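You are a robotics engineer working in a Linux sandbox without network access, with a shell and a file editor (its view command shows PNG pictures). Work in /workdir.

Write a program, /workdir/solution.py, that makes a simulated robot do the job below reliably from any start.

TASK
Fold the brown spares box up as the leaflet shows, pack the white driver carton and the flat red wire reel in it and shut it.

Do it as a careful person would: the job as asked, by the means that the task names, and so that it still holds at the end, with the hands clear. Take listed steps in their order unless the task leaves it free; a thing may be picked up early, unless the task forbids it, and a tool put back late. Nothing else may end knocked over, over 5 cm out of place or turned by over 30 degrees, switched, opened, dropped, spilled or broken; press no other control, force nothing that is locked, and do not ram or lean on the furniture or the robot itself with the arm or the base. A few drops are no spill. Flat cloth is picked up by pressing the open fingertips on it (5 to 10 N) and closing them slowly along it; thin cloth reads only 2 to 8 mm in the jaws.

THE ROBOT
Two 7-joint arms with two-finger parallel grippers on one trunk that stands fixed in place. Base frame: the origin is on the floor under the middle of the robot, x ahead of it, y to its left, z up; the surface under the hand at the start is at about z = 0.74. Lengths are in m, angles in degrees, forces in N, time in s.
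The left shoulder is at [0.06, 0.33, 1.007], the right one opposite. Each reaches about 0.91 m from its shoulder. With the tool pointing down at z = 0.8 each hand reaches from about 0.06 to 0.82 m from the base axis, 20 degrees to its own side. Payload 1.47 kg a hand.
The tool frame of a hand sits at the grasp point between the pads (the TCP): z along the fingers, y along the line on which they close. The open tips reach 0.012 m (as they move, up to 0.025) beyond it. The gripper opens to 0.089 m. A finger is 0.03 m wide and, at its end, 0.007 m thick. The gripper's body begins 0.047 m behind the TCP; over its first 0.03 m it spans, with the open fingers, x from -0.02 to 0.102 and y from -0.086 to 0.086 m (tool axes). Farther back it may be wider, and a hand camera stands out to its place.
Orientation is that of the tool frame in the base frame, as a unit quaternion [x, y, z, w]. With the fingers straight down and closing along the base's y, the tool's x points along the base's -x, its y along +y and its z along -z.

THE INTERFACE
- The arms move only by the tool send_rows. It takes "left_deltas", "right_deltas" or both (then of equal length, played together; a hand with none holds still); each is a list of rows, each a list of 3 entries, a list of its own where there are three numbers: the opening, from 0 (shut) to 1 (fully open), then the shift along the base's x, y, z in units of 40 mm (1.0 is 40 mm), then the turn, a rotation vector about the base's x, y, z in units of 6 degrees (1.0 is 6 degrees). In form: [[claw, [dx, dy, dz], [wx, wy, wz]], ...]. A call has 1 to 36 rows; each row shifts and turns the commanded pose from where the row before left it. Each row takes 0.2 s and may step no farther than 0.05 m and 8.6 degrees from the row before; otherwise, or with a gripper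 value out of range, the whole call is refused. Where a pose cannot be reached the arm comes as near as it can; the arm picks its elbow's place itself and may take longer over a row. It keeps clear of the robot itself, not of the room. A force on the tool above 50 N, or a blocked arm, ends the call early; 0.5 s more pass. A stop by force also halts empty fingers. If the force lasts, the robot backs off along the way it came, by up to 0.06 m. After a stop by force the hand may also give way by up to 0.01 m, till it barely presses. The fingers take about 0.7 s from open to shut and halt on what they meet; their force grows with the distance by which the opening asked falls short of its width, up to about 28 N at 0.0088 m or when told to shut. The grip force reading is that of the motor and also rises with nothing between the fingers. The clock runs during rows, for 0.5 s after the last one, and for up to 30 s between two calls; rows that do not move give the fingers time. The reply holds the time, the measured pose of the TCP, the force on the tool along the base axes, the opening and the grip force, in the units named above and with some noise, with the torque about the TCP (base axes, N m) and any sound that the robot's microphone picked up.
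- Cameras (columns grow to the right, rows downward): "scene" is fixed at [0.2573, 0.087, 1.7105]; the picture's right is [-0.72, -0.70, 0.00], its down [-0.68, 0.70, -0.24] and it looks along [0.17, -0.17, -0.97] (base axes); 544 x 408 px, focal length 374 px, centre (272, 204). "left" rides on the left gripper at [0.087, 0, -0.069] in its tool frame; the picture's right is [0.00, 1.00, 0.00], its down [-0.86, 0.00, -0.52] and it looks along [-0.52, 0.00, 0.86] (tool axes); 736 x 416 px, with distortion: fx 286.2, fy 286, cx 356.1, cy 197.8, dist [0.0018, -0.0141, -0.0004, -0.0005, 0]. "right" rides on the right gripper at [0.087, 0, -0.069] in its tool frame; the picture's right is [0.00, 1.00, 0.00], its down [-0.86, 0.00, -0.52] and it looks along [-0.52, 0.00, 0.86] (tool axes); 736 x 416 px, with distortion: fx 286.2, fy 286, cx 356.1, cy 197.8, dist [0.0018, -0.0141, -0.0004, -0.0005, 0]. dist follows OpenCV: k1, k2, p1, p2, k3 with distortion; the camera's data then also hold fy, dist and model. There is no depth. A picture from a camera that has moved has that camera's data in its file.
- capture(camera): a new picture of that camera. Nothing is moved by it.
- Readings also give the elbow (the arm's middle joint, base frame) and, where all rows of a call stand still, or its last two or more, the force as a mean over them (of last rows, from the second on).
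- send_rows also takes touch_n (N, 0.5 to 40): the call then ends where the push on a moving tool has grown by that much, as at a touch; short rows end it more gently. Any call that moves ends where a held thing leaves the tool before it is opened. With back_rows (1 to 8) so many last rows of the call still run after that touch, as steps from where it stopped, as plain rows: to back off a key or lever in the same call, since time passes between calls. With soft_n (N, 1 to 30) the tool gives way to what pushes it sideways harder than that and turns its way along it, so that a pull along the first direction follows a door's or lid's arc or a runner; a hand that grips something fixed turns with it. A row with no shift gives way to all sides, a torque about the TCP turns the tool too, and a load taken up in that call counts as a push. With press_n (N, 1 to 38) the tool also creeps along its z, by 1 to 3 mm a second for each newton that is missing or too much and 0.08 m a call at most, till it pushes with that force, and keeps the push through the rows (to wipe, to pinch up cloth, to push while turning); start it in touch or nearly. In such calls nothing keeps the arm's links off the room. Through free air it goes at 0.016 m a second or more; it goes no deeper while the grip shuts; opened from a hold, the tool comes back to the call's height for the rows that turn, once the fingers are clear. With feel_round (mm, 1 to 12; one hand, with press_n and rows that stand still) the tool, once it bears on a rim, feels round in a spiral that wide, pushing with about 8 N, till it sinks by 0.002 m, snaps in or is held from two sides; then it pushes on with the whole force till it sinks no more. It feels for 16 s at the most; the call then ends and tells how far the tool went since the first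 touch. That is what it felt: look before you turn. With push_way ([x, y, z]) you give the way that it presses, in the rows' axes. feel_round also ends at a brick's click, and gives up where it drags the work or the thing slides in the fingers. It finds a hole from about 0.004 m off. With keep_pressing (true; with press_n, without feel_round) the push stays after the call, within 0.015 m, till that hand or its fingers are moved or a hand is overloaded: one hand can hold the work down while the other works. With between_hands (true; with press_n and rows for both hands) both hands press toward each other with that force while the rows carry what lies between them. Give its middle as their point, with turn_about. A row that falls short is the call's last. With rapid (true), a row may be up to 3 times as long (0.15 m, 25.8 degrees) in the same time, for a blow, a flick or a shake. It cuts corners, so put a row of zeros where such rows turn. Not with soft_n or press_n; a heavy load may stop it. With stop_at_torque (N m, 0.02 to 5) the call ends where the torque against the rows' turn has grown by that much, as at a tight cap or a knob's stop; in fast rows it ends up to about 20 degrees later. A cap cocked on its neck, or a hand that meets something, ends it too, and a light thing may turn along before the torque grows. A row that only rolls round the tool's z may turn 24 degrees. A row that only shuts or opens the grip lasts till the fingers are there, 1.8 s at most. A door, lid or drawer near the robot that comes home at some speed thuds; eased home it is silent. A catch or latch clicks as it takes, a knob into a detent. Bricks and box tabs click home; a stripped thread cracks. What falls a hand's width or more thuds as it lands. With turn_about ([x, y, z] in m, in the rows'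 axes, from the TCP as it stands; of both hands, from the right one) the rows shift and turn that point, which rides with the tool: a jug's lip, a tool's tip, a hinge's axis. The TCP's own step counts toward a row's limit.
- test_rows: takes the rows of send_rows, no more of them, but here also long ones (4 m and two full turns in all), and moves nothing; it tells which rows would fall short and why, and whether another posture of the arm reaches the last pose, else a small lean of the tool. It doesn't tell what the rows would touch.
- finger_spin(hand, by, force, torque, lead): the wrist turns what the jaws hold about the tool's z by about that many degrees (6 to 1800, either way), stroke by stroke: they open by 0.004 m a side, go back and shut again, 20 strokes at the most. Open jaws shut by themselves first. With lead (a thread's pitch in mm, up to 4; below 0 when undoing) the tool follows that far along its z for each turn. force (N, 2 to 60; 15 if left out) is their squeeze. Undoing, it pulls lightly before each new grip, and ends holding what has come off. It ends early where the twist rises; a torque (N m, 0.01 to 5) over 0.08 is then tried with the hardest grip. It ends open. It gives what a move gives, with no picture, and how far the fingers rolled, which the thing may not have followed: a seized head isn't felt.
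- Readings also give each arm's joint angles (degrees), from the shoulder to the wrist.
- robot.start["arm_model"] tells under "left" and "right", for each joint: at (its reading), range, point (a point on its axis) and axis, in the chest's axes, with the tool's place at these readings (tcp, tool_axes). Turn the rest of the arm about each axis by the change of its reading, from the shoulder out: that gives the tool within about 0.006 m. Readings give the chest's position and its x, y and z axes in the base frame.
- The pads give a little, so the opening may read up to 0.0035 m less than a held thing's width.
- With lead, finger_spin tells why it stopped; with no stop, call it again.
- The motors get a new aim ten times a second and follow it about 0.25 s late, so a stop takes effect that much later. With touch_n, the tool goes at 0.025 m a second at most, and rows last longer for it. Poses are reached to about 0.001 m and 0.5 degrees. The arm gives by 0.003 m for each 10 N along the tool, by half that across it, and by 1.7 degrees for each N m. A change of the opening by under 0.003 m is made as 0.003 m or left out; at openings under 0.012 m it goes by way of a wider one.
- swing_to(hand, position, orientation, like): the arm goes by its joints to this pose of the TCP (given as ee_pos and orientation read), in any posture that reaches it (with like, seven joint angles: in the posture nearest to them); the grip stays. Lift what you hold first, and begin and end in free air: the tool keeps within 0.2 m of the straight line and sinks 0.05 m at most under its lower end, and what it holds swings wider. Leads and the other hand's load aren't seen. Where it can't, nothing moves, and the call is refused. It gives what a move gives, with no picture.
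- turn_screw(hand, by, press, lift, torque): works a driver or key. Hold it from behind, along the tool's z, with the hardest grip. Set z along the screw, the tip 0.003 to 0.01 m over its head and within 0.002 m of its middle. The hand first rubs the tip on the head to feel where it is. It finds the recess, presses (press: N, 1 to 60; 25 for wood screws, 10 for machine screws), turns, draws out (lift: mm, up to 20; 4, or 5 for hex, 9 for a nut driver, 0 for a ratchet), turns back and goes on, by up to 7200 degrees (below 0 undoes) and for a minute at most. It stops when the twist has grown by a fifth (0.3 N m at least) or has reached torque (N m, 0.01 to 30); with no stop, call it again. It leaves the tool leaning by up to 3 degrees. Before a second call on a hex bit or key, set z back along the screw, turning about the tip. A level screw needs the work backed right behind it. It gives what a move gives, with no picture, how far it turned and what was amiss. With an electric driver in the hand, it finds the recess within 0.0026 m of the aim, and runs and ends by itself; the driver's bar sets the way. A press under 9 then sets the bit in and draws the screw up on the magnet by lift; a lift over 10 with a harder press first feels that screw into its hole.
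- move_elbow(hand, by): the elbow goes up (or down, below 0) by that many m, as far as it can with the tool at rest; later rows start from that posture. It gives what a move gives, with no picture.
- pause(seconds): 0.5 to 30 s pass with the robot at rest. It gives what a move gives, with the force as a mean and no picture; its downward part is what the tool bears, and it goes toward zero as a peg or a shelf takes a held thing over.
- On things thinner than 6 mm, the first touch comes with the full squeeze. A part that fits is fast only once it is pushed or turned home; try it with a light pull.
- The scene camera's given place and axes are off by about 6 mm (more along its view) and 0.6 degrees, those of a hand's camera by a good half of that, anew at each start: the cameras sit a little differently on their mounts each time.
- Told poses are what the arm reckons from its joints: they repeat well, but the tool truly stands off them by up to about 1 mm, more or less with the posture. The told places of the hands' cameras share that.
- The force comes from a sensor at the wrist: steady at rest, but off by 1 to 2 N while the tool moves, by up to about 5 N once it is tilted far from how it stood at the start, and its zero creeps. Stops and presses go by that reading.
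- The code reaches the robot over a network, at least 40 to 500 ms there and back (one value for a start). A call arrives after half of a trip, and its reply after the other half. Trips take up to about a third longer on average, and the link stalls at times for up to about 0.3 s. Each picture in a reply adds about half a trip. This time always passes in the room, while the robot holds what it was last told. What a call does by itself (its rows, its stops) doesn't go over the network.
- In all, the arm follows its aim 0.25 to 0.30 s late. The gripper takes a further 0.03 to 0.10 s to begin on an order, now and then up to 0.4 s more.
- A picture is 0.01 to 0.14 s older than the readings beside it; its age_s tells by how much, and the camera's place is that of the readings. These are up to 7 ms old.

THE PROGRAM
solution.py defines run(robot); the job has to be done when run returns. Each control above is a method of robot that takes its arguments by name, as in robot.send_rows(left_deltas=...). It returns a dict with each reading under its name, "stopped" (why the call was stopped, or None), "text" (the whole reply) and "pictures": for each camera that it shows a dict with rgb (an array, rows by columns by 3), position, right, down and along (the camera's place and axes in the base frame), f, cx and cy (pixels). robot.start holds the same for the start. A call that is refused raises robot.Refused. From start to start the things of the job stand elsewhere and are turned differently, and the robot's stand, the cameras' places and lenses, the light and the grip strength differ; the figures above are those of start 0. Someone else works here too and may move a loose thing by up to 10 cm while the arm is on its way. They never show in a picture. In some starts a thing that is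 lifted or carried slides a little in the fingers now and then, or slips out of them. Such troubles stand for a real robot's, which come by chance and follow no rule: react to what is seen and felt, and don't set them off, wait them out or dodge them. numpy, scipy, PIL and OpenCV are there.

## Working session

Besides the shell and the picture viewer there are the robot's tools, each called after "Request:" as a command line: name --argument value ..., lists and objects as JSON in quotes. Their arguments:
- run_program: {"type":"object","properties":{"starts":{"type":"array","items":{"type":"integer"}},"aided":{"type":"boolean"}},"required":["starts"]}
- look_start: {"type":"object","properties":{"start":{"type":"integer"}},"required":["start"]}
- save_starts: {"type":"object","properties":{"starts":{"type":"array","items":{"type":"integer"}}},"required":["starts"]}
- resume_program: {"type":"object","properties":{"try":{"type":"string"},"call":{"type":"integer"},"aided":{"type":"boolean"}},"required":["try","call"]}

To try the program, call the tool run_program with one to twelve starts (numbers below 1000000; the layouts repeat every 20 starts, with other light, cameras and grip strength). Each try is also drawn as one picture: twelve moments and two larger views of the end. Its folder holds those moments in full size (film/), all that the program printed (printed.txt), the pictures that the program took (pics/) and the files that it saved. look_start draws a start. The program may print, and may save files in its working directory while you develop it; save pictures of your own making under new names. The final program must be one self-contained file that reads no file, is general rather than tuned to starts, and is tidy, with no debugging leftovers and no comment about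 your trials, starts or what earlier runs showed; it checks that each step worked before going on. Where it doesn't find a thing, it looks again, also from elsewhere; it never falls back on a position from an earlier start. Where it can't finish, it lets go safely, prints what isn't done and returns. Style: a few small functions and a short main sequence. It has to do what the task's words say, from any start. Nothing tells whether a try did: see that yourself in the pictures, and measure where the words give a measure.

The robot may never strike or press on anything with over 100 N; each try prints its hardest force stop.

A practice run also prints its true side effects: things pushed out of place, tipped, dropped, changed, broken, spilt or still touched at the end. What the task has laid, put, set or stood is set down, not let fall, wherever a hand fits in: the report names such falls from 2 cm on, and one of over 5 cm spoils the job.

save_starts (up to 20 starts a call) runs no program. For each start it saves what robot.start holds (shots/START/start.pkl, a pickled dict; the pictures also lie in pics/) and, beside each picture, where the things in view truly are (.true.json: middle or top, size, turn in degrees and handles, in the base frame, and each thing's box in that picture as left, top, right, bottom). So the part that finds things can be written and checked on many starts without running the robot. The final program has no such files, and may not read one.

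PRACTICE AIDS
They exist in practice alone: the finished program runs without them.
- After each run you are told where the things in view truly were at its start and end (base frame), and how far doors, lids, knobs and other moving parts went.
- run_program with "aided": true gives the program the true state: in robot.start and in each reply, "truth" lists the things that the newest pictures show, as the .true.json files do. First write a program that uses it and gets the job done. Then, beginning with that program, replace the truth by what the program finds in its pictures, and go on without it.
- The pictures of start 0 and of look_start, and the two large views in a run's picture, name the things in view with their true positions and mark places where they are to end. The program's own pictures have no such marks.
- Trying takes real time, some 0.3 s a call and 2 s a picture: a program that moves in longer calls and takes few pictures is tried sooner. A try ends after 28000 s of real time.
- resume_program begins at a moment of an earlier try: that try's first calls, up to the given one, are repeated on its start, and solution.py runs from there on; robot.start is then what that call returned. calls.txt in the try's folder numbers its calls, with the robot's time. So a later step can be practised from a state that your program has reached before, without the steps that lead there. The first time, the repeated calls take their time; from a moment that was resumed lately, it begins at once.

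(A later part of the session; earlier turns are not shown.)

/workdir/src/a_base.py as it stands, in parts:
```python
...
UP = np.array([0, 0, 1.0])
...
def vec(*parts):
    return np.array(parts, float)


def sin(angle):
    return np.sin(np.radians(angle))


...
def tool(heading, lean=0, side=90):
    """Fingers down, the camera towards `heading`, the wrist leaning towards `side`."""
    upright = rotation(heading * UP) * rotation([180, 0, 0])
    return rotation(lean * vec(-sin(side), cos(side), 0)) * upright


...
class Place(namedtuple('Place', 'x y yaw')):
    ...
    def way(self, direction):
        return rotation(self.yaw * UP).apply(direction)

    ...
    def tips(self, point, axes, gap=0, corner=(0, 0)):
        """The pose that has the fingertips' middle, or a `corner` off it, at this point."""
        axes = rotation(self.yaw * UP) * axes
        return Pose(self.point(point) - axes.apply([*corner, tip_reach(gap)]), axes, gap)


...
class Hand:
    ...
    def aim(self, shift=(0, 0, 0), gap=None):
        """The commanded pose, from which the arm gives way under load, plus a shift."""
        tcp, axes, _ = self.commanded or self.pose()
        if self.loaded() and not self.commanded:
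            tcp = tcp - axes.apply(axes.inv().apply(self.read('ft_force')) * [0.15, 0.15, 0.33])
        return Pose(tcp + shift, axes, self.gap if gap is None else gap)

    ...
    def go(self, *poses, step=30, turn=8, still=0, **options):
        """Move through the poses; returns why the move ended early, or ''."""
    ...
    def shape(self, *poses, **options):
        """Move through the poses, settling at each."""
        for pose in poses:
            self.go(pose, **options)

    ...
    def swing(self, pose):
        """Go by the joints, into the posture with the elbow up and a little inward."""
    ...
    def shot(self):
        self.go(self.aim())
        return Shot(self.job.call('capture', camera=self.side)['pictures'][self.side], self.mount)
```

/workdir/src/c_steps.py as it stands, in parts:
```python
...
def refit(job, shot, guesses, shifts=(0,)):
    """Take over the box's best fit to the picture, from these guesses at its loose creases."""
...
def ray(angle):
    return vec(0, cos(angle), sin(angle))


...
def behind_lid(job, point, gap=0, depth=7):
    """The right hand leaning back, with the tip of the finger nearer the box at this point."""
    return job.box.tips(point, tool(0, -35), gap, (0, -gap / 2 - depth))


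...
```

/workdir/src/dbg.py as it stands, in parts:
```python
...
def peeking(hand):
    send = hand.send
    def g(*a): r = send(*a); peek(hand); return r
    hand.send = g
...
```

View /workdir/tmp/m.png

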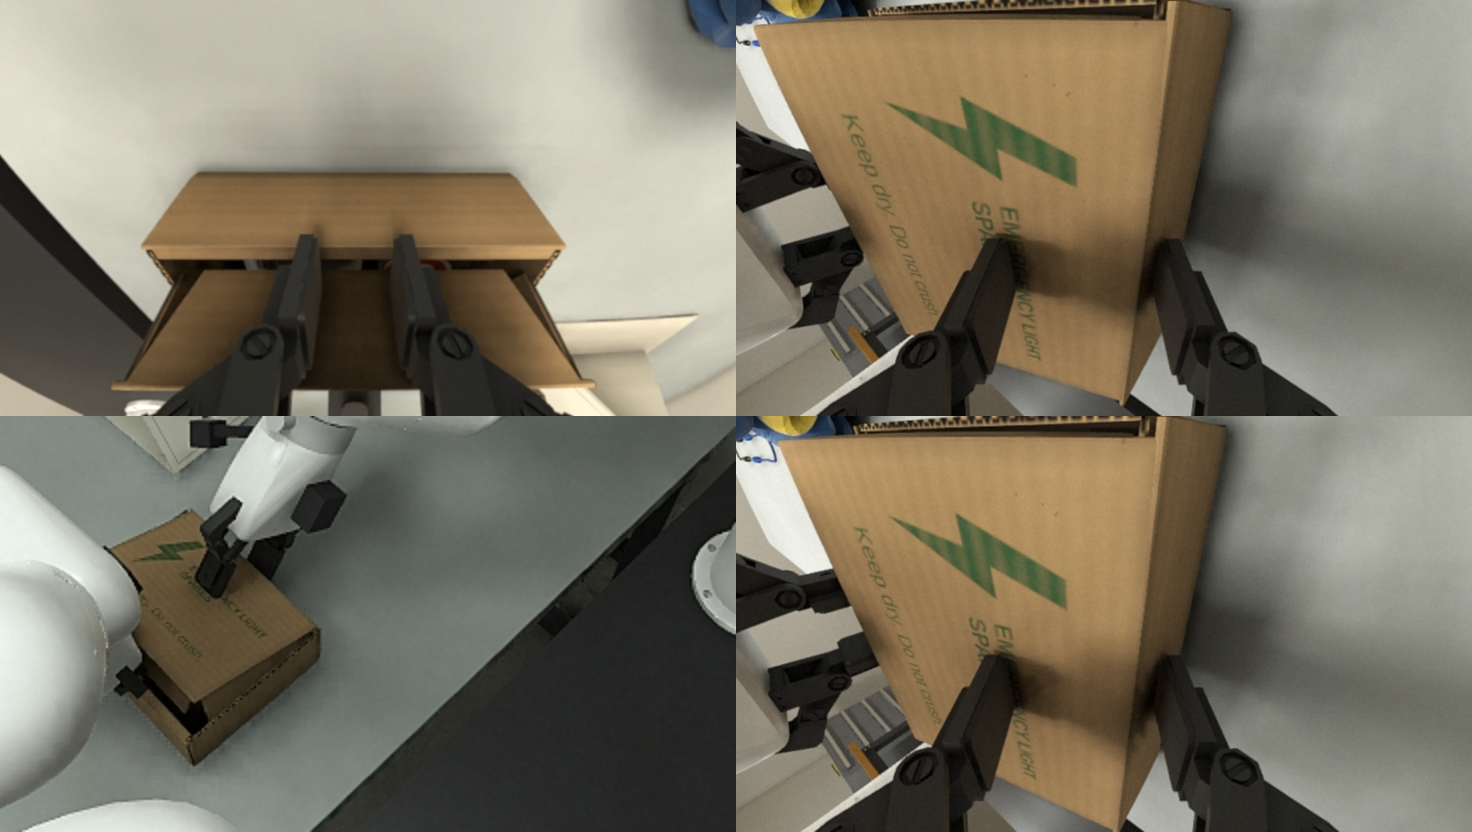

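```bash
cd /workdir && ./ex 087_start6063 14 511 <<'E'
print('STOP', job.reply['stopped'])
print('\n'.join(l for l in job.reply['text'].split('\n') if 'joint' not in l and 'chest' not in l))
E
```

```text
087_start6063 call 511
```

Request:
resume_program --try "087_start6063" --call 511 --aided true

```text
start 6063: the program ran to its end; ended at 1023 s after 0 calls; force stops 0; side effects: spares box back is still touched; spares box flap is still touched; picture: runs/093_start6063/film.png
truly, at the start (base frame, m): brown spares box middle [0.41, -0.131, 0.741], turned -179.0 degrees; white driver carton middle [0.314, 0.166, 0.748], turned 118.0 degrees; brown spares box inside top [0.41, -0.133, 0.743], turned -179.0 degrees; flat red wire reel middle [0.443, 0.146, 0.748], turned -95.0 degrees; blue workshop t-shirt middle [0.578, 0.358, 0.784], its own corners (two of the hem, then the upper outer ends) [[0.672, 0.366, 0.744], [0.568, 0.339, 0.742], [0.658, 0.487, 0.752], [0.647, 0.298, 0.741]], the middle of its top edge [0.467, 0.39, 0.744], 12% lying open; brown spares box back wall middle [0.412, -0.236, 0.741], turned to -0.0 degrees (shut 90.0, open 0.0); brown spares box inner wall middle [0.407, 0.034, 0.741], turned to -0.0 degrees (shut 90.0, open 0.0); box leaflet middle [0.669, -0.206, 0.873], turned -87.0 degrees; brown spares box left back ear middle [0.531, -0.231, 0.741], turned to 0.0 degrees (shut 90.0, open 0.0); brown spares box left side middle [0.529, -0.129, 0.741], turned to -0.0 degrees (shut 90.0, open 0.0); brown spares box wall top middle [0.407, 0.004, 0.741], turned to -0.0 degrees (shut 90.0, open 0.0); brown spares box right back ear middle [0.293, -0.236, 0.741], turned to 0.0 degrees (shut 90.0, open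 0.0); brown spares box right side middle [0.291, -0.134, 0.741], turned to -0.0 degrees (shut 90.0, open 0.0); brown spares box lid middle [0.414, -0.335, 0.741], turned to 0.0 degrees (shut 90.0, open 0.0); brown spares box front wall middle [0.408, -0.027, 0.741], turned to -0.0 degrees (shut 90.0, open 0.0); brown spares box left lid wing middle [0.522, -0.336, 0.741], turned to 0.0 degrees (shut 90.0, open 0.0)
truly, at the end (base frame, m): brown spares box middle [0.395, 0.111, 0.742], turned 180.0 degrees; brown spares box lid flap middle [0.395, 0.17, 0.822], turned to 106.3 degrees (shut 90.0, open 0.0); brown spares box wall top middle [0.395, 0.185, 0.797], turned to 89.5 degrees (shut 90.0, open 0.0); brown spares box back wall middle [0.395, 0.034, 0.769], turned to 89.2 degrees (shut 90.0, open 0.0); brown spares box lid middle [0.395, 0.101, 0.821], turned to 71.2 degrees (shut 90.0, open 0.0); brown spares box front wall middle [0.395, 0.188, 0.769], turned to 89.5 degrees (shut 90.0, open 0.0); brown spares box left back ear middle [0.457, 0.037, 0.77], turned to 89.6 degrees (shut 90.0, open 0.0); brown spares box left lid wing middle [0.483, 0.111, 0.802], turned to 87.6 degrees (shut 90.0, open 0.0); brown spares box right lid wing middle [0.307, 0.112, 0.802], turned to 87.6 degrees (shut 90.0, open 0.0); brown spares box left side middle [0.487, 0.111, 0.769], turned to 89.2 degrees (shut 90.0, open 0.0); brown spares box right side middle [0.303, 0.112, 0.769], turned to 89.2 degrees (shut 90.0, open 0.0); blue workshop t-shirt middle [0.578, 0.357, 0.783], its own corners (two of the hem, then the upper outer ends) [[0.672, 0.366, 0.744], [0.568, 0.339, 0.742], [0.658, 0.487, 0.752], [0.647, 0.298, 0.741]], the middle of its top edge [0.467,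 0.39, 0.744], 12% lying open; box leaflet middle [0.669, -0.206, 0.873], turned -87.0 degrees
truly, parts that move: brown spares box back wall turns from 90 (shut) to 0 (open) degrees: -0 at the start, -0 to 90.4 on the way, 89.2 at the end; brown spares box inner wall turns from 90 (shut) to 0 (open) degrees: -0 at the start, -0 to -0 on the way, -0 at the end; brown spares box left back ear turns from 90 (shut) to 0 (open) degrees: 0 at the start, 0 to 90.1 on the way, 89.6 at the end; brown spares box left side turns from 90 (shut) to 0 (open) degrees: -0 at the start, -0 to 89.2 on the way, 89.2 at the end; brown spares box wall top turns from 90 (shut) to 0 (open) degrees: -0 at the start, -0 to 89.5 on the way, 89.5 at the end; brown spares box right back ear turns from 90 (shut) to 0 (open) degrees: 0 at the start, 0 to 0 on the way, 0 at the end; brown spares box right side turns from 90 (shut) to 0 (open) degrees: -0 at the start, -0 to 89.2 on the way, 89.2 at the end; brown spares box lid turns from 90 (shut) to 0 (open) degrees: 0 at the start, 0 to 71.2 on the way, 71.2 at the end
```

```bash
cd /workdir && ./lf 093 50 400; echo; echo "--- first press in debug runs"; grep -h -A0 -E "tuck_lid<shut_lid r .*(STOP)" runs/0[67]*/printed.txt runs/08[0-5]*/printed.txt | cut -c1-150 | head -20; grep -l "tuck_lid<shut_lid" runs/0[67]*/printed.txt runs/08[0-5]*/printed.txt | wc -l
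```

```text
== runs/093_start6063
STOP stopped in row 9 (right hand): the force on the tool changed by as much as was asked; the commanded pose now lies on the row's line, as far along as the tool got
time_s: 1023.1
left_ee_pos: [0.3954, 0.1912, 0.8266]
left_orientation: [0.706, 0.703, -0.061, 0.06]
left_ft_force: [-1.0, 2.7, 0.1]
left_ft_torque: [-0.16, -0.16, 0.05]
left_opening: 0.03
left_gripper_force: 0.2
left_elbow: [0.08, 0.3439, 1.304]
right_ee_pos: [0.3948, 0.0458, 0.8151]
right_orientation: [0.953, 0.001, 0.001, -0.303]
right_ft_force: [0.6, -1.7, -0.7]
right_ft_torque: [-0.02, 0.1, 0.03]
right_opening: 0.0604
right_gripper_force: 1.2
right_elbow: [0.16, -0.2619, 1.2791]
stopped in row 9 (right hand): the force on the tool changed by as much as was asked; the commanded pose now lies on the row's line, as far along as the tool got
The box is folded, packed and shut.

--- first press in debug runs
   517 tuck_lid<shut_lid r [ 7.2 -81.4 100.8] F[-1. -5.3 5.3] g61.2 STOP touch
   518 tuck_lid<shut_lid r [ 9.3 -78.6 99.9] F[-1.1 -3.5 2.9] g63.1 STOP touch
   519 tuck_lid<shut_lid r [ 10.6 -76.7 99.6] F[-0.9 -3.5 2.3] g63.1 STOP touch
   520 tuck_lid<shut_lid r [ 11.7 -74.5 98.9] F[-0.5 -3.4 2.7] g63.1 STOP touch
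23
```

```bash
cd /workdir && cp -r src tmp/src_087 && ./ex 087_start6063 14 511 <<'E'
R.gap=60; left,right=L,R; hinge=vec(0,-76.5,56.5)
def front(point, lean): return job.box.tips(point, tool(90, lean), 30, (-15, 0))
def on_lid(a, out=55, down=0):
    point = hinge + out * ray(a) + ray(a + 90) * (1.5 + max(0, 6 * sin(a - 35)))
    return behind_lid(job, point - down * UP, 60, 0)
peeking(L); peeking(R)
right.go(on_lid(25, down=16), step=1.5, touch_n=18, still=2)
left.go(front((0, 100, 80), 10), front((0, 150, 140), 10), step=10)
right.go(on_lid(25, down=26.5), step=1.5, touch_n=15, still=2)
right.shape(right.aim(job.box.way([0, -15, 25])), step=5)
E
```

```text
087_start6063 call 511
```

Request:
resume_program --try "087_start6063" --call 511 --aided true

```text
start 6063: the program ran to its end; ended at 1037 s after 10 calls; force stops 0; side effects: none; picture: runs/094_start6063/film.png
truly, at the start (base frame, m): brown spares box middle [0.41, -0.131, 0.741], turned -179.0 degrees; white driver carton middle [0.314, 0.166, 0.748], turned 118.0 degrees; brown spares box inside top [0.41, -0.133, 0.743], turned -179.0 degrees; flat red wire reel middle [0.443, 0.146, 0.748], turned -95.0 degrees; blue workshop t-shirt middle [0.578, 0.358, 0.784], its own corners (two of the hem, then the upper outer ends) [[0.672, 0.366, 0.744], [0.568, 0.339, 0.742], [0.658, 0.487, 0.752], [0.647, 0.298, 0.741]], the middle of its top edge [0.467, 0.39, 0.744], 12% lying open; brown spares box back wall middle [0.412, -0.236, 0.741], turned to -0.0 degrees (shut 90.0, open 0.0); brown spares box inner wall middle [0.407, 0.034, 0.741], turned to -0.0 degrees (shut 90.0, open 0.0); box leaflet middle [0.669, -0.206, 0.873], turned -87.0 degrees; brown spares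 box left back ear middle [0.531, -0.231, 0.741], turned to 0.0 degrees (shut 90.0, open 0.0); brown spares box left side middle [0.529, -0.129, 0.741], turned to -0.0 degrees (shut 90.0, open 0.0); brown spares box wall top middle [0.407, 0.004, 0.741], turned to -0.0 degrees (shut 90.0, open 0.0); brown spares box right back ear middle [0.293, -0.236, 0.741], turned to 0.0 degrees (shut 90.0, open 0.0); brown spares box right side middle [0.291, -0.134, 0.741], turned to -0.0 degrees (shut 90.0, open 0.0); brown spares box lid middle [0.414, -0.335, 0.741], turned to 0.0 degrees (shut 90.0, open 0.0); brown spares box front wall middle [0.408, -0.027, 0.741], turned to -0.0 degrees (shut 90.0, open 0.0); brown spares box left lid wing middle [0.522, -0.336, 0.741], turned to 0.0 degrees (shut 90.0, open 0.0)
truly, at the end (base frame, m): brown spares box middle [0.395, 0.11, 0.741], turned 180.0 degrees; brown spares box back wall middle [0.394, 0.033, 0.769], turned to 87.8 degrees (shut 90.0, open 0.0); brown spares box lid middle [0.395, 0.103, 0.795], turned to 93.5 degrees (shut 90.0, open 0.0); brown spares box left back ear middle [0.457, 0.037, 0.769], turned to 89.6 degrees (shut 90.0, open 0.0); brown spares box left lid wing middle [0.482, 0.106, 0.774], turned to 88.1 degrees (shut 90.0, open 0.0); brown spares box right lid wing middle [0.307, 0.106, 0.774], turned to 88.1 degrees (shut 90.0, open 0.0); brown spares box left side middle [0.486, 0.11, 0.769], turned to 89.5 degrees (shut 90.0, open 0.0); brown spares box right side middle [0.303, 0.111, 0.769], turned to 89.5 degrees (shut 90.0, open 0.0); brown spares box wall top middle [0.395, 0.184, 0.797], turned to 89.5 degrees (shut 90.0, open 0.0); brown spares box lid flap middle [0.395, 0.176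, 0.77], turned to 86.3 degrees (shut 90.0, open 0.0); brown spares box inner wall middle [0.395, 0.18, 0.769], turned to 89.8 degrees (shut 90.0, open 0.0); brown spares box front wall middle [0.395, 0.187, 0.769], turned to 89.5 degrees (shut 90.0, open 0.0); brown spares box left front ear middle [0.457, 0.183, 0.769], turned to 89.6 degrees (shut 90.0, open 0.0); blue workshop t-shirt middle [0.578, 0.357, 0.783], its own corners (two of the hem, then the upper outer ends) [[0.672, 0.366, 0.744], [0.568, 0.339, 0.742], [0.658, 0.487, 0.752], [0.647, 0.298, 0.741]], the middle of its top edge [0.467, 0.39, 0.744], 12% lying open; box leaflet middle [0.669, -0.206, 0.873], turned -87.0 degrees
truly, parts that move: brown spares box back wall turns from 90 (shut) to 0 (open) degrees: -0 at the start, -0 to 90.4 on the way, 87.8 at the end; brown spares box inner wall turns from 90 (shut) to 0 (open) degrees: -0 at the start, -0 to 89.8 on the way, 89.8 at the end; brown spares box left back ear turns from 90 (shut) to 0 (open) degrees: 0 at the start, 0 to 90.1 on the way, 89.6 at the end; brown spares box left side turns from 90 (shut) to 0 (open) degrees: -0 at the start, -0 to 89.5 on the way, 89.5 at the end; brown spares box wall top turns from 90 (shut) to 0 (open) degrees: -0 at the start, -0 to 89.5 on the way, 89.5 at the end; brown spares box right back ear turns from 90 (shut) to 0 (open) degrees: 0 at the start, 0 to 0 on the way, 0 at the end; brown spares box right side turns from 90 (shut) to 0 (open) degrees: -0 at the start, -0 to 89.5 on the way, 89.5 at the end; brown spares box lid turns from 90 (shut) to 0 (open) degrees: 0 at the start, 0 to 93.5 on the way, 93.5 at the end
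```

```bash
cd /workdir && ./lf 094 50 200; ./ex 087_start6063 14 520 <<'E'
R.gap=60; left,right=L,R; hinge=vec(0,-76.5,56.5)
def front(point, lean): return job.box.tips(point, tool(90, lean), 30, (-15, 0))
def on_lid(a, out=55, down=0):
    point = hinge + out * ray(a) + ray(a + 90) * (1.5 + max(0, 6 * sin(a - 35)))
    return behind_lid(job, point - down * UP, 60, 0)
refit(job, job.left.shot(), [{'back wall': 88, 'lid': 90}, {'back wall': 50, 'lid': 42}], (0, 15))
peeking(L); peeking(R)
left.go(front((0, 100, 120), 30), front((0, 100, 35), 30))
left.go(front((0, 78.5, 35), 30), step=5)
right.swing(behind_lid(job,(0,-230,150),60,0))
right.go(behind_lid(job,(0,-230,150),60,0),behind_lid(job,(0,-200,50),60,0))
right.shape(*[behind_lid(job,(0,y,50),60,0) for y in (-130,-105,-90,-80)],step=6)
right.shape(behind_lid(job,(0,-78,62),60,0),behind_lid(job,(0,-62,78),60,0),behind_lid(job,(0,-45,84),60,0),on_lid(25),step=5,touch_n=15)
crease = hinge + 143.5 * ray(26)
left.go(front((0, 115, 45), 30), front((0, 115, 92), 10), step=20)
left.go(*(front(crease + 46 * ray(a) - 10 * UP, 10) for a in range(-21, -70, -8)), front((0, 63, 66), 10), step=6, still=2)
right.go(on_lid(25, down=16), step=1.5, touch_n=18, still=2)
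left.go(front((0, 100, 80), 10), front((0, 150, 140), 10), step=10)
right.go(on_lid(25, down=26.5), step=1.5, touch_n=15, still=2)
right.shape(right.aim(job.box.way([0, -15, 25])), step=5)
E
```

```text
== runs/094_start6063
512 exp r [ 0.4 -50.5 54.4] F[-1.8 -2.5 8.3] g61.2 X-338
513 exp TRUE bw=90 fw=90 fw=88 l=74 fl=107 nw=88 box(395,111,0.0)
514 exp l [ -0.1 164.8 137.7] F[-0.9 1.1 -1.2] g30.0
515 exp TRUE bw=89 fw=90 fw=88 l=77 fl=97 nw=88 box(396,111,0.0)
516 exp r [ 0.8 -50.9 45.7] F[ 0.5 -0.7 0.5] g60.4 X-335 STOP the held thing left the tool; the commanded
517 exp TRUE bw=88 fw=90 fw=88 l=85 fl=93 nw=88 box(396,112,0.0)
518 exp r [ 0.3 -51.3 38.4] F[ 0.6 -0.7 4.8] g60.8 X-333
519 exp TRUE bw=88 fw=88 fs=90 l=93 fl=87 nw=88 ns=90 wt=89.5
520 exp r [ 0.5 -67.2 61.8] F[ 0.6 -0.2 0.3] g60.0 X-349
521 exp TRUE bw=88 fw=88 fs=90 l=94 fl=86 nw=88 ns=90 box(395,110,0.0)
The box is folded, packed and shut.
087_start6063 call 520
```

Request:
resume_program --try "087_start6063" --call 520 --aided true

```text
start 6063: the program ran to its end; ended at 1091 s after 37 calls; force stops 0; side effects: none; picture: runs/095_start6063/film.png
truly, at the start (base frame, m): brown spares box middle [0.41, -0.131, 0.741], turned -179.0 degrees; white driver carton middle [0.314, 0.166, 0.748], turned 118.0 degrees; brown spares box inside top [0.41, -0.133, 0.743], turned -179.0 degrees; flat red wire reel middle [0.443, 0.146, 0.748], turned -95.0 degrees; blue workshop t-shirt middle [0.578, 0.358, 0.784], its own corners (two of the hem, then the upper outer ends) [[0.672, 0.366, 0.744], [0.568, 0.339, 0.742], [0.658, 0.487, 0.752], [0.647, 0.298, 0.741]], the middle of its top edge [0.467, 0.39, 0.744], 12% lying open; brown spares box back wall middle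 [0.412, -0.236, 0.741], turned to -0.0 degrees (shut 90.0, open 0.0); brown spares box inner wall middle [0.407, 0.034, 0.741], turned to -0.0 degrees (shut 90.0, open 0.0); box leaflet middle [0.669, -0.206, 0.873], turned -87.0 degrees; brown spares box left back ear middle [0.531, -0.231, 0.741], turned to 0.0 degrees (shut 90.0, open 0.0); brown spares box left side middle [0.529, -0.129, 0.741], turned to -0.0 degrees (shut 90.0, open 0.0); brown spares box wall top middle [0.407, 0.004, 0.741], turned to -0.0 degrees (shut 90.0, open 0.0); brown spares box right back ear middle [0.293, -0.236, 0.741], turned to 0.0 degrees (shut 90.0, open 0.0); brown spares box right side middle [0.291, -0.134, 0.741], turned to -0.0 degrees (shut 90.0, open 0.0); brown spares box lid middle [0.414, -0.335, 0.741], turned to 0.0 degrees (shut 90.0, open 0.0); brown spares box front wall middle [0.408, -0.027, 0.741], turned to -0.0 degrees (shut 90.0, open 0.0); brown spares box left lid wing middle [0.522, -0.336, 0.741], turned to 0.0 degrees (shut 90.0, open 0.0)
truly, at the end (base frame, m): brown spares box middle [0.394, 0.111, 0.741], turned 179.0 degrees; brown spares box back wall middle [0.393, 0.033, 0.769], turned to 87.7 degrees (shut 90.0, open 0.0); brown spares box lid middle [0.394, 0.103, 0.797], turned to 92.1 degrees (shut 90.0, open 0.0); brown spares box left back ear middle [0.456, 0.036, 0.769], turned to 89.5 degrees (shut 90.0, open 0.0); brown spares box right lid wing middle [0.306, 0.108, 0.776], turned to 88.0 degrees (shut 90.0, open 0.0); brown spares box left lid wing middle [0.482, 0.106, 0.776], turned to 88.0 degrees (shut 90.0, open 0.0); brown spares box right side middle [0.302, 0.112, 0.769], turned to 89.3 degrees (shut 90.0, open 0.0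); brown spares box left side middle [0.486, 0.11, 0.769], turned to 89.3 degrees (shut 90.0, open 0.0); brown spares box wall top middle [0.395, 0.184, 0.797], turned to 89.4 degrees (shut 90.0, open 0.0); brown spares box lid flap middle [0.395, 0.176, 0.774], turned to 87.6 degrees (shut 90.0, open 0.0); brown spares box inner wall middle [0.395, 0.18, 0.769], turned to 89.9 degrees (shut 90.0, open 0.0); brown spares box front wall middle [0.395, 0.187, 0.769], turned to 89.5 degrees (shut 90.0, open 0.0); brown spares box left front ear middle [0.457, 0.183, 0.769], turned to 89.6 degrees (shut 90.0, open 0.0); blue workshop t-shirt middle [0.578, 0.357, 0.783], its own corners (two of the hem, then the upper outer ends) [[0.672, 0.366, 0.744], [0.568, 0.339, 0.742], [0.658, 0.487, 0.752], [0.647, 0.298, 0.741]], the middle of its top edge [0.467, 0.39, 0.744], 12% lying open; box leaflet middle [0.669, -0.206, 0.873], turned -87.0 degrees
truly, parts that move: brown spares box back wall turns from 90 (shut) to 0 (open) degrees: -0 at the start, -0 to 90.4 on the way, 87.7 at the end; brown spares box inner wall turns from 90 (shut) to 0 (open) degrees: -0 at the start, -0 to 89.9 on the way, 89.9 at the end; brown spares box left back ear turns from 90 (shut) to 0 (open) degrees: 0 at the start, 0 to 90.1 on the way, 89.5 at the end; brown spares box left side turns from 90 (shut) to 0 (open) degrees: -0 at the start, -0 to 89.3 on the way, 89.3 at the end; brown spares box wall top turns from 90 (shut) to 0 (open) degrees: -0 at the start, -0 to 89.5 on the way, 89.4 at the end; brown spares box right back ear turns from 90 (shut) to 0 (open) degrees: 0 at the start, 0 to 89.5 on the way, 89.4 at the end; brown spares box right side turns from 90 (shut) to 0 (open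) degrees: -0 at the start, -0 to 89.3 on the way, 89.3 at the end; brown spares box lid turns from 90 (shut) to 0 (open) degrees: 0 at the start, 0 to 92.1 on the way, 92.1 at the end
```

```bash
cd /workdir && ./lf 095 70 200
```

```text
== runs/095_start6063
521 shot<exp l [-21.1 -1.3 218.2] F[-0.9 1.3 -0.8] g0.0
522 shot<exp TRUE bw=51 fw=86 l=48 fl=48 nw=84 box(394,110,0.0)
* fit_box (394.0,109.6,-0.2) 431 bw=91 l=91
* fit_box (394.0,109.8,-0.2) 646 bw=90 l=91
* fit_box (393.4,109.6,-0.2) 1161 bw=55 l=42
* fit_box (393.4,109.6,-0.2) 1166 bw=55 l=42
523 exp l [ -0.5 113.9 28.3] F[-1.2 1.5 -1. ] g30.0
524 exp TRUE bw=51 fw=90 fw=86 l=48 fl=48 nw=84 box(394,110,0.0)
525 exp l [ 0.2 92.1 28.3] F[-0.8 1.6 -0.9] g30.0
526 exp TRUE bw=51 fw=90 fw=86 l=48 fl=48 nw=84 box(394,110,0.0)
527 swing<exp r [ -0. -254.3 132.5] F[ 0.9 -0.5 0.1] g60.0 X-460 q[ 25 -15 -13 151 46 44 -20]
528 exp r [ 0.1 -224.6 33.1] F[ 0.9 -0.5 0.3] g60.0 X-403
529 exp TRUE bw=50 fw=90 fw=86 l=48 fl=48 nw=84 box(394,110,0.0)
530 exp r [ -0.5 -155. 33.3] F[ 0.8 -0.2 -0.2] g60.0 X-370
531 exp TRUE bw=50 fw=90 fw=86 l=48 fl=48 nw=84 box(394,110,0.0)
532 exp r [ -0.4 -130.5 33.5] F[ 0.6 -1.9 2.3] g60.0 X-357
533 exp TRUE bw=62 fw=90 fw=86 l=48 fl=48 nw=84 box(394,111,0.0)
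534 exp r [ -0.2 -114.9 33.1] F[ 0.8 -2.1 0.3] g60.0 X-348
535 exp TRUE bw=81 fw=90 fw=86 l=48 fl=48 nw=84 box(394,111,0.0)
536 exp r [ -0.1 -105.3 32.7] F[ 1.1 -2.2 1. ] g60.0 X-343
537 exp TRUE bw=89 fw=90 fw=86 l=48 fl=48 nw=86 box(394,111,0.0)
538 exp r [ 0.1 -103.3 44.4] F[ 0.7 -2.5 -0.4] g60.0 X-347
539 exp TRUE bw=89 fw=90 fw=86 l=48 fl=48 nw=86 box(393,108,0.0, tilt 4)
540 exp r [ -0.5 -86.8 61.8] F[ 0.3 -2.8 0.6] g60.8 X-348
541 exp TRUE bw=90 fw=90 fw=86 l=48 fl=48 nw=86 box(393,106,0.0, tilt 10)
542 exp r [ 0.1 -70.9 67.3] F[ 0.4 -3.4 1. ] g61.6 X-342
543 exp TRUE bw=90 fw=90 fw=86 l=48 fl=49 nw=86 box(394,106,0.0, tilt 13)
544 exp r [ -0.1 -52.9 64.5] F[ 1. -2.5 1. ] g61.2 X-330
545 exp TRUE bw=90 fw=90 fw=87 l=60 fl=49 nw=87 box(394,111,0.0)
546 exp l [ -0.1 130.5 90.5] F[-0.4 1.4 -1.2] g30.0
547 exp TRUE bw=89 fw=90 fw=87 l=64 fl=49 nw=87 box(394,115,0.0)
548 exp l [-0.5 77.8 63.5] F[-0.9 3. -2.4] g30.0
549 exp TRUE bw=86 fw=90 fw=87 l=65 fl=103 nw=87 box(394,115,0.0)
550 exp r [ 0.5 -51. 52.4] F[-0.4 -1.9 7.6] g61.2 X-323
551 exp TRUE bw=86 fw=90 fw=88 l=78 fl=108 nw=88 box(395,115,0.0)
552 exp l [ -1.3 164.1 137.3] F[-0.4 1.7 -0.7] g30.0
553 exp TRUE bw=87 fw=90 fw=88 l=81 fl=94 nw=88 box(395,115,0.0)
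554 exp r [ -0.2 -51.4 39.6] F[0.6 0.9 4.4] g60.8 X-317
555 exp TRUE bw=88 fw=90 fw=88 l=92 fl=88 nw=88 box(394,113,0.0)
556 exp r [ -0.2 -67.6 61.7] F[ 0.5 -0.1 0.2] g60.0 X-338
557 exp TRUE bw=88 fw=88 l=92 fl=88 nw=88 box(394,111,-1.0)
The box is folded, packed and shut.
```

```bash
cd /workdir && cat > tmp/e2.txt <<'E'
R.gap=60; left,right=L,R; hinge=vec(0,-76.5,56.5)
def front(point, lean): return job.box.tips(point, tool(90, lean), 30, (-15, 0))
def on_lid(a, out=55, down=0):
    point = hinge + out * ray(a) + ray(a + 90) * (1.5 + max(0, 6 * sin(a - 35)))
    return behind_lid(job, point - down * UP, 60, 0)
refit(job, job.left.shot(), [{'back wall': 88, 'lid': 90}, {'back wall': 50, 'lid': 45}, {'back wall': 15, 'lid': 45}], (0, 20, 40))
peeking(R)
left.go(front((0, 100, 120), 30), front((0, 100, 35), 30))
left.go(front((0, 78.5, 35), 30), step=5)
right.swing(behind_lid(job,(0,-260,150),60,0))
right.go(behind_lid(job,(0,-260,150),60,0),behind_lid(job,(0,-240,Z),60,0))
right.shape(*[behind_lid(job,(0,y,Z),60,0) for y in (-150,-120,-100,-80,-65,-50)],step=6)
right.shape(on_lid(25),step=5,touch_n=15)
crease = hinge + 143.5 * ray(26)
left.go(front((0, 115, 45), 30), front((0, 115, 92), 10), step=20)
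left.go(*(front(crease + 46 * ray(a) - 10 * UP, 10) for a in range(-21, -70, -8)), front((0, 63, 66), 10), step=6, still=2)
right.go(on_lid(25, down=16), step=1.5, touch_n=18, still=2)
left.go(front((0, 100, 80), 10), front((0, 150, 140), 10), step=10)
right.go(on_lid(25, down=26.5), step=1.5, touch_n=15, still=2)
right.shape(right.aim(job.box.way([0, -15, 25])), step=5)
E
(echo "Z=82"; cat tmp/e2.txt) | ./ex 087_start6063 14 520
```

```text
087_start6063 call 520
```

Request:
resume_program --try "087_start6063" --call 520 --aided true

```text
start 6063: the program ran to its end; ended at 1097 s after 32 calls; force stops 0; side effects: none; picture: runs/096_start6063/film.png
truly, at the start (base frame, m): brown spares box middle [0.41, -0.131, 0.741], turned -179.0 degrees; white driver carton middle [0.314, 0.166, 0.748], turned 118.0 degrees; brown spares box inside top [0.41, -0.133, 0.743], turned -179.0 degrees; flat red wire reel middle [0.443, 0.146, 0.748], turned -95.0 degrees; blue workshop t-shirt middle [0.578, 0.358, 0.784], its own corners (two of the hem, then the upper outer ends) [[0.672, 0.366, 0.744], [0.568, 0.339, 0.742], [0.658, 0.487, 0.752], [0.647, 0.298, 0.741]], the middle of its top edge [0.467, 0.39, 0.744], 12% lying open; brown spares box back wall middle [0.412, -0.236, 0.741], turned to -0.0 degrees (shut 90.0, open 0.0); brown spares box inner wall middle [0.407, 0.034, 0.741], turned to -0.0 degrees (shut 90.0, open 0.0); box leaflet middle [0.669, -0.206, 0.873], turned -87.0 degrees; brown spares box left back ear middle [0.531, -0.231, 0.741], turned to 0.0 degrees (shut 90.0, open 0.0); brown spares box left side middle [0.529, -0.129, 0.741], turned to -0.0 degrees (shut 90.0, open 0.0); brown spares box wall top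 middle [0.407, 0.004, 0.741], turned to -0.0 degrees (shut 90.0, open 0.0); brown spares box right back ear middle [0.293, -0.236, 0.741], turned to 0.0 degrees (shut 90.0, open 0.0); brown spares box right side middle [0.291, -0.134, 0.741], turned to -0.0 degrees (shut 90.0, open 0.0); brown spares box lid middle [0.414, -0.335, 0.741], turned to 0.0 degrees (shut 90.0, open 0.0); brown spares box front wall middle [0.408, -0.027, 0.741], turned to -0.0 degrees (shut 90.0, open 0.0); brown spares box left lid wing middle [0.522, -0.336, 0.741], turned to 0.0 degrees (shut 90.0, open 0.0)
truly, at the end (base frame, m): brown spares box middle [0.394, 0.111, 0.741], turned 180.0 degrees; white driver carton middle [0.359, 0.112, 0.751], turned 179.0 degrees; brown spares box inside top [0.394, 0.109, 0.743], turned 180.0 degrees; flat red wire reel middle [0.437, 0.111, 0.751], turned -86.0 degrees; brown spares box back wall middle [0.394, 0.033, 0.769], turned to 87.7 degrees (shut 90.0, open 0.0); brown spares box lid middle [0.394, 0.104, 0.796], turned to 93.0 degrees (shut 90.0, open 0.0); brown spares box right back ear middle [0.332, 0.038, 0.769], turned to 89.5 degrees (shut 90.0, open 0.0); brown spares box left back ear middle [0.456, 0.037, 0.769], turned to 89.5 degrees (shut 90.0, open 0.0); brown spares box right lid wing middle [0.306, 0.107, 0.774], turned to 88.1 degrees (shut 90.0, open 0.0); brown spares box left lid wing middle [0.482, 0.107, 0.774], turned to 88.1 degrees (shut 90.0, open 0.0); brown spares box right side middle [0.302, 0.111, 0.769], turned to 89.4 degrees (shut 90.0, open 0.0); brown spares box left side middle [0.486, 0.111, 0.769], turned to 89.4 degrees (shut 90.0, open 0.0); brown spares box wall top middle [0.394, 0.184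, 0.797], turned to 89.5 degrees (shut 90.0, open 0.0); brown spares box lid flap middle [0.394, 0.176, 0.772], turned to 86.8 degrees (shut 90.0, open 0.0); brown spares box inner wall middle [0.394, 0.181, 0.769], turned to 89.8 degrees (shut 90.0, open 0.0); brown spares box front wall middle [0.394, 0.188, 0.769], turned to 89.5 degrees (shut 90.0, open 0.0)
truly, parts that move: brown spares box back wall turns from 90 (shut) to 0 (open) degrees: -0 at the start, -0 to 90.4 on the way, 87.7 at the end; brown spares box inner wall turns from 90 (shut) to 0 (open) degrees: -0 at the start, -0 to 89.8 on the way, 89.8 at the end; brown spares box left back ear turns from 90 (shut) to 0 (open) degrees: 0 at the start, 0 to 90.4 on the way, 89.5 at the end; brown spares box left side turns from 90 (shut) to 0 (open) degrees: -0 at the start, -0 to 89.4 on the way, 89.4 at the end; brown spares box wall top turns from 90 (shut) to 0 (open) degrees: -0 at the start, -0 to 89.5 on the way, 89.5 at the end; brown spares box right back ear turns from 90 (shut) to 0 (open) degrees: 0 at the start, 0 to 90.1 on the way, 89.5 at the end; brown spares box right side turns from 90 (shut) to 0 (open) degrees: -0 at the start, -0 to 89.4 on the way, 89.4 at the end; brown spares box lid turns from 90 (shut) to 0 (open) degrees: 0 at the start, 0 to 93 on the way, 93 at the end
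```

```bash
cd /workdir && ./lf 096 70 200 | sed 's/fw=8[0-9] //; s/nw=8[0-9] //'; (echo "Z=82"; cat tmp/e2.txt) | ./ex 087_start6063 14 546
```

```text
== runs/096_start6063
521 shot<exp l [-21.1 -1.3 218.2] F[-0.9 1.3 -0.8] g0.0
522 shot<exp TRUE bw=51 l=48 fl=48 box(394,110,0.0)
* fit_box (394.0,109.6,-0.2) 447 bw=89 l=91
* fit_box (394.0,109.8,-0.2) 662 bw=89 l=91
* fit_box (394.0,111.8,-0.3) 459 bw=87 l=93
* fit_box (393.2,109.6,-0.1) 1165 bw=55 l=42
* fit_box (393.6,109.8,-0.2) 1164 bw=54 l=44
* fit_box (393.1,125.3,-0.2) 778 bw=51 l=41
* fit_box (394.0,109.7,-0.3) 523 bw=16 l=43
* fit_box (394.0,109.8,-0.3) 521 bw=12 l=42
* fit_box (394.1,131.3,1.5) 193 bw=36 l=45
523 exp l [ 0. 114.3 28. ] F[-0.8 1.4 -1.2] g30.0
524 exp l [-0.3 91.7 28.2] F[-0.8 1.5 -0.5] g30.0
525 swing<exp r [ 0.2 -284. 133. ] F[ 0.6 -0.1 0.1] g60.0 X-458 q[ 17 -15 -11 151 44 48 -24]
526 exp r [ -0.4 -265.3 64.5] F[ 0.4 -0.5 0.2] g60.0 X-434
527 exp TRUE bw=50 l=48 fl=48 box(394,110,0.0)
528 exp r [ 0.1 -173.9 64.2] F[ 0.5 -0.3 0. ] g60.0 X-398
529 exp TRUE bw=50 l=48 fl=48 box(394,110,0.0)
530 exp r [ -0.7 -144.3 64.8] F[ 0.6 -0.4 -0.1] g60.0 X-383
531 exp TRUE bw=50 l=48 fl=48 box(394,110,0.0)
532 exp r [ -0. -124.7 65. ] F[ 0.6 -0.6 -0.1] g60.0 X-373
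533 exp TRUE bw=57 l=50 fl=48 box(394,110,0.0)
534 exp r [ 0.3 -104.9 65.3] F[ 0.7 -1.6 0.7] g60.0 X-363
535 exp TRUE bw=68 l=56 fl=48 box(394,110,0.0)
536 exp r [ 0.9 -90.3 67. ] F[ 0.5 -2.9 3.5] g60.8 X-356
537 exp TRUE bw=74 l=55 fl=48 box(395,111,0.0)
538 exp r [ 0.1 -74.8 64.8] F[ 0.4 -1.8 0.7] g60.0 X-347
539 exp TRUE bw=85 l=57 fl=48 box(394,110,0.0)
540 exp r [ -0.6 -51.3 63.6] F[ 0.7 -1.6 0.1] g60.4 X-333
541 exp TRUE bw=90 l=64 fl=48 box(394,111,0.0)
542 exp l [ 0.2 130. 89.6] F[-1.1 1.4 -1. ] g30.0
543 exp l [ 0.2 77.5 63. ] F[-0.7 3.8 -1.7] g30.0
544 exp r [ 0.6 -52.1 52.5] F[-1. -2.1 6.9] g61.2 X-328
545 exp TRUE bw=86 l=79 fl=103 box(394,112,0.0)
546 exp l [ -0.3 164.5 138.1] F[-0.5 1.4 -0.9] g30.0
547 exp r [ 0.7 -51.4 45.6] F[ 0.5 -0.8 0.6] g60.4 X-324 STOP the held thing left the tool; the commanded
548 exp TRUE bw=87 l=86 fl=92 box(395,112,0.0)
549 exp r [ 0.3 -51.4 38.7] F[ 0.6 -0.6 4.2] g60.8 X-322
550 exp TRUE bw=88 l=93 fl=87 box(394,112,0.0)
551 exp r [ -0.3 -66.8 61.7] F[ 0.7 -0.3 0.1] g60.0 X-341
552 exp TRUE bw=88 l=93 fl=87 box(394,111,0.0)
The box is folded, packed and shut.
087_start6063 call 546
```

Request:
resume_program --try "087_start6063" --call 546 --aided true

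```text
start 6063: the program ran to its end; ended at 1158 s after 32 calls; force stops 0; side effects: spares box lid is still touched; picture: runs/097_start6063/film.png
truly, at the start (base frame, m): brown spares box middle [0.41, -0.131, 0.741], turned -179.0 degrees; white driver carton middle [0.314, 0.166, 0.748], turned 118.0 degrees; brown spares box inside top [0.41, -0.133, 0.743], turned -179.0 degrees; flat red wire reel middle [0.443, 0.146, 0.748], turned -95.0 degrees; blue workshop t-shirt middle [0.578, 0.358, 0.784], its own corners (two of the hem, then the upper outer ends) [[0.672, 0.366, 0.744], [0.568, 0.339, 0.742], [0.658, 0.487, 0.752], [0.647, 0.298, 0.741]], the middle of its top edge [0.467, 0.39, 0.744], 12% lying open; brown spares box back wall middle [0.412, -0.236, 0.741], turned to -0.0 degrees (shut 90.0, open 0.0); brown spares box inner wall middle [0.407, 0.034, 0.741], turned to -0.0 degrees (shut 90.0, open 0.0); box leaflet middle [0.669, -0.206, 0.873], turned -87.0 degrees; brown spares box left back ear middle [0.531, -0.231, 0.741], turned to 0.0 degrees (shut 90.0, open 0.0); brown spares box left side middle [0.529, -0.129, 0.741], turned to -0.0 degrees (shut 90.0, open 0.0); brown spares box wall top middle [0.407, 0.004, 0.741], turned to -0.0 degrees (shut 90.0, open 0.0); brown spares box right back ear middle [0.293, -0.236, 0.741], turned to 0.0 degrees (shut 90.0, open 0.0); brown spares box right side middle [0.291, -0.134, 0.741], turned to -0.0 degrees (shut 90.0, open 0.0); brown spares box lid middle [0.414, -0.335, 0.741], turned to 0.0 degrees (shut 90.0, open 0.0); brown spares box front wall middle [0.408, -0.027, 0.741], turned to -0.0 degrees (shut 90.0, open 0.0); brown spares box left lid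 wing middle [0.522, -0.336, 0.741], turned to 0.0 degrees (shut 90.0, open 0.0)
truly, at the end (base frame, m): brown spares box middle [0.404, 0.163, 0.741], turned 180.0 degrees; white driver carton middle [0.369, 0.164, 0.751], turned -180.0 degrees; brown spares box inside top [0.404, 0.161, 0.743], turned 180.0 degrees; flat red wire reel middle [0.449, 0.167, 0.751], turned -84.0 degrees; brown spares box lid middle [0.404, 0.112, 0.822], turned to 97.2 degrees (shut 90.0, open 0.0); brown spares box back wall middle [0.404, 0.069, 0.763], turned to 50.5 degrees (shut 90.0, open 0.0); brown spares box right back ear middle [0.342, 0.089, 0.769], turned to 87.7 degrees (shut 90.0, open 0.0); brown spares box left back ear middle [0.465, 0.089, 0.769], turned to 88.0 degrees (shut 90.0, open 0.0); brown spares box right lid wing middle [0.298, 0.12, 0.816], turned to 26.1 degrees (shut 90.0, open 0.0); brown spares box left lid wing middle [0.509, 0.12, 0.816], turned to 26.6 degrees (shut 90.0, open 0.0); brown spares box lid flap middle [0.404, 0.189, 0.844], turned to 77.2 degrees (shut 90.0, open 0.0); brown spares box wall top middle [0.404, 0.237, 0.797], turned to 89.2 degrees (shut 90.0, open 0.0); brown spares box right side middle [0.312, 0.163, 0.769], turned to 90.5 degrees (shut 90.0, open 0.0); brown spares box left side middle [0.495, 0.163, 0.769], turned to 90.9 degrees (shut 90.0, open 0.0); brown spares box front wall middle [0.404, 0.24, 0.769], turned to 89.5 degrees (shut 90.0, open 0.0); brown spares box inner wall middle [0.404, 0.233, 0.769], turned to 90.0 degrees (shut 90.0, open 0.0)
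truly, parts that move: brown spares box back wall turns from 90 (shut) to 0 (open) degrees: -0 at the start, -0 to 71.6 on the way, 50.5 at the end; brown spares box inner wall turns from 90 (shut) to 0 (open) degrees: -0 at the start, -0 to 90 on the way, 90 at the end; brown spares box left back ear turns from 90 (shut) to 0 (open) degrees: 0 at the start, 0 to 89 on the way, 88 at the end; brown spares box left side turns from 90 (shut) to 0 (open) degrees: -0 at the start, -0 to 91.4 on the way, 90.9 at the end; brown spares box wall top turns from 90 (shut) to 0 (open) degrees: -0 at the start, -0 to 89.5 on the way, 89.2 at the end; brown spares box right back ear turns from 90 (shut) to 0 (open) degrees: 0 at the start, 0 to 88.8 on the way, 87.7 at the end; brown spares box right side turns from 90 (shut) to 0 (open) degrees: -0 at the start, -0 to 91 on the way, 90.5 at the end; brown spares box lid turns from 90 (shut) to 0 (open) degrees: 0 at the start, 0 to 101.2 on the way, 97.2 at the end
```

```bash
cd /workdir && ./lf 097 70 200 | sed 's/fw=8[0-9] //; s/nw=8[0-9] //'
```

```text
== runs/097_start6063
547 shot<exp l [-22.2 1.1 219.9] F[-0.3 1. -1.1] g0.0
548 shot<exp TRUE bw=9 fbe=84 l=43 fl=61 box(402,150,0.0)
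* fit_box (402.1,142.2,-0.4) 309 bw=65 l=83
* fit_box (402.1,149.3,-0.4) 655 bw=91 l=88
* fit_box (402.1,149.3,-0.4) 644 bw=91 l=88
* fit_box (400.1,114.1,-1.8) 409 bw=37 l=36
* fit_box (402.4,149.2,-0.1) 662 bw=21 l=33
* fit_box (402.4,149.2,-0.1) 659 bw=19 l=36
* fit_box (402.3,146.8,-0.1) 736 bw=19 l=38
* fit_box (402.4,149.2,-0.1) 914 bw=19 l=37
* fit_box (402.5,149.2,-0.2) 915 bw=19 l=37
549 exp l [ 0.3 113.6 27.1] F[-0.7 1.4 -1.1] g30.4
550 exp l [-1.1 90.8 27.7] F[-1.2 1.6 -1.2] g30.4
551 swing<exp r [ 0.7 -284.6 132.7] F[ 0.8 -0.2 -0.1] g59.6 X-454 q[ 26 -12 -12 149 47 44 -21]
552 exp r [ -0.9 -264.9 64.4] F[ 1. -0.3 0.3] g59.6 X-418
553 exp TRUE bw=9 fbe=84 l=43 fl=61 box(402,148,0.0)
554 exp r [ 0.6 -174.8 64.7] F[ 0.6 -0.5 0.3] g59.6 X-376
555 exp TRUE bw=18 fbe=84 l=63 fl=61 box(402,149,0.0)
556 exp r [ -0.1 -143.4 64.6] F[ 0.5 -1.1 0.6] g59.6 X-359
557 exp TRUE bw=28 fbe=84 l=75 fl=62 box(402,149,0.0)
558 exp r [ 0.6 -125.5 66.6] F[ 0.6 -3.2 2.4] g60.4 X-351
559 exp TRUE bw=32 fbe=84 l=80 fl=62 nw=79 box(403,150,0.0)
560 exp r [ 1.8 -108. 68. ] F[ 0.4 -6.8 5.1] g62.0 X-341
561 exp TRUE bw=32 fw=79 l=80 fl=62 nw=79 box(403,152,0.0)
562 exp r [ 4.7 -98.3 71. ] F[ -0.1 -18.4 10.3] g62.0 X-338
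563 exp TRUE bw=33 fw=79 l=79 fl=62 nw=79 box(405,157,1.0, tilt 1)
564 exp r [ 8.4 -86.9 75.8] F[ -0.9 -27. 16.9] g62.8 X-334
565 exp TRUE bw=35 fw=77 l=78 fl=62 nw=77 box(408,161,2.0, tilt 2)
566 exp r [ 1.4 -55.5 66.1] F[ 0.9 -6.5 4.8] g62.0 X-310
567 exp TRUE bw=72 fw=43 fs=91 l=84 fl=62 nw=39 ns=90 box(404,153,0.0)
568 exp l [ -1.2 129.6 89.9] F[-0.6 1.3 -0.7] g30.4
569 exp l [ 0.4 77.7 62.5] F[-1.1 2.6 -2. ] g30.4
570 exp r [ 1.4 -51. 56.7] F[-0.4 -2.1 12.9] g64.0 X-303
571 exp TRUE bw=70 fw=25 fs=91 l=93 fl=89 nw=23 ns=91 box(404,160,0.0)
572 exp l [ -0.2 163.9 137.3] F[-0.8 0.9 -1.5] g30.4
573 exp r [ 1.5 -49.5 50.1] F[-1.5 -2.6 18.7] g65.2 X-300
574 exp TRUE bw=70 fw=-3 fs=91 l=99 fl=77 nw=-3 ns=90 box(404,160,0.0)
575 exp r [ -0.5 -69.1 63.8] F[ 0.5 -1.6 2.8] g60.4 X-317 STOP the held thing left the tool; the commanded
576 exp TRUE bw=53 fw=27 fs=91 l=96 fl=77 nw=26 ns=90 box(403,159,0.0)
577 exp r [ 0.2 -67.3 63.5] F[ 0.2 -1.6 2.6] g60.4 X-316
578 exp TRUE bw=51 fw=27 fs=91 l=97 fl=77 nw=26 ns=90 box(404,163,0.0)
The box is folded, packed and shut.
```

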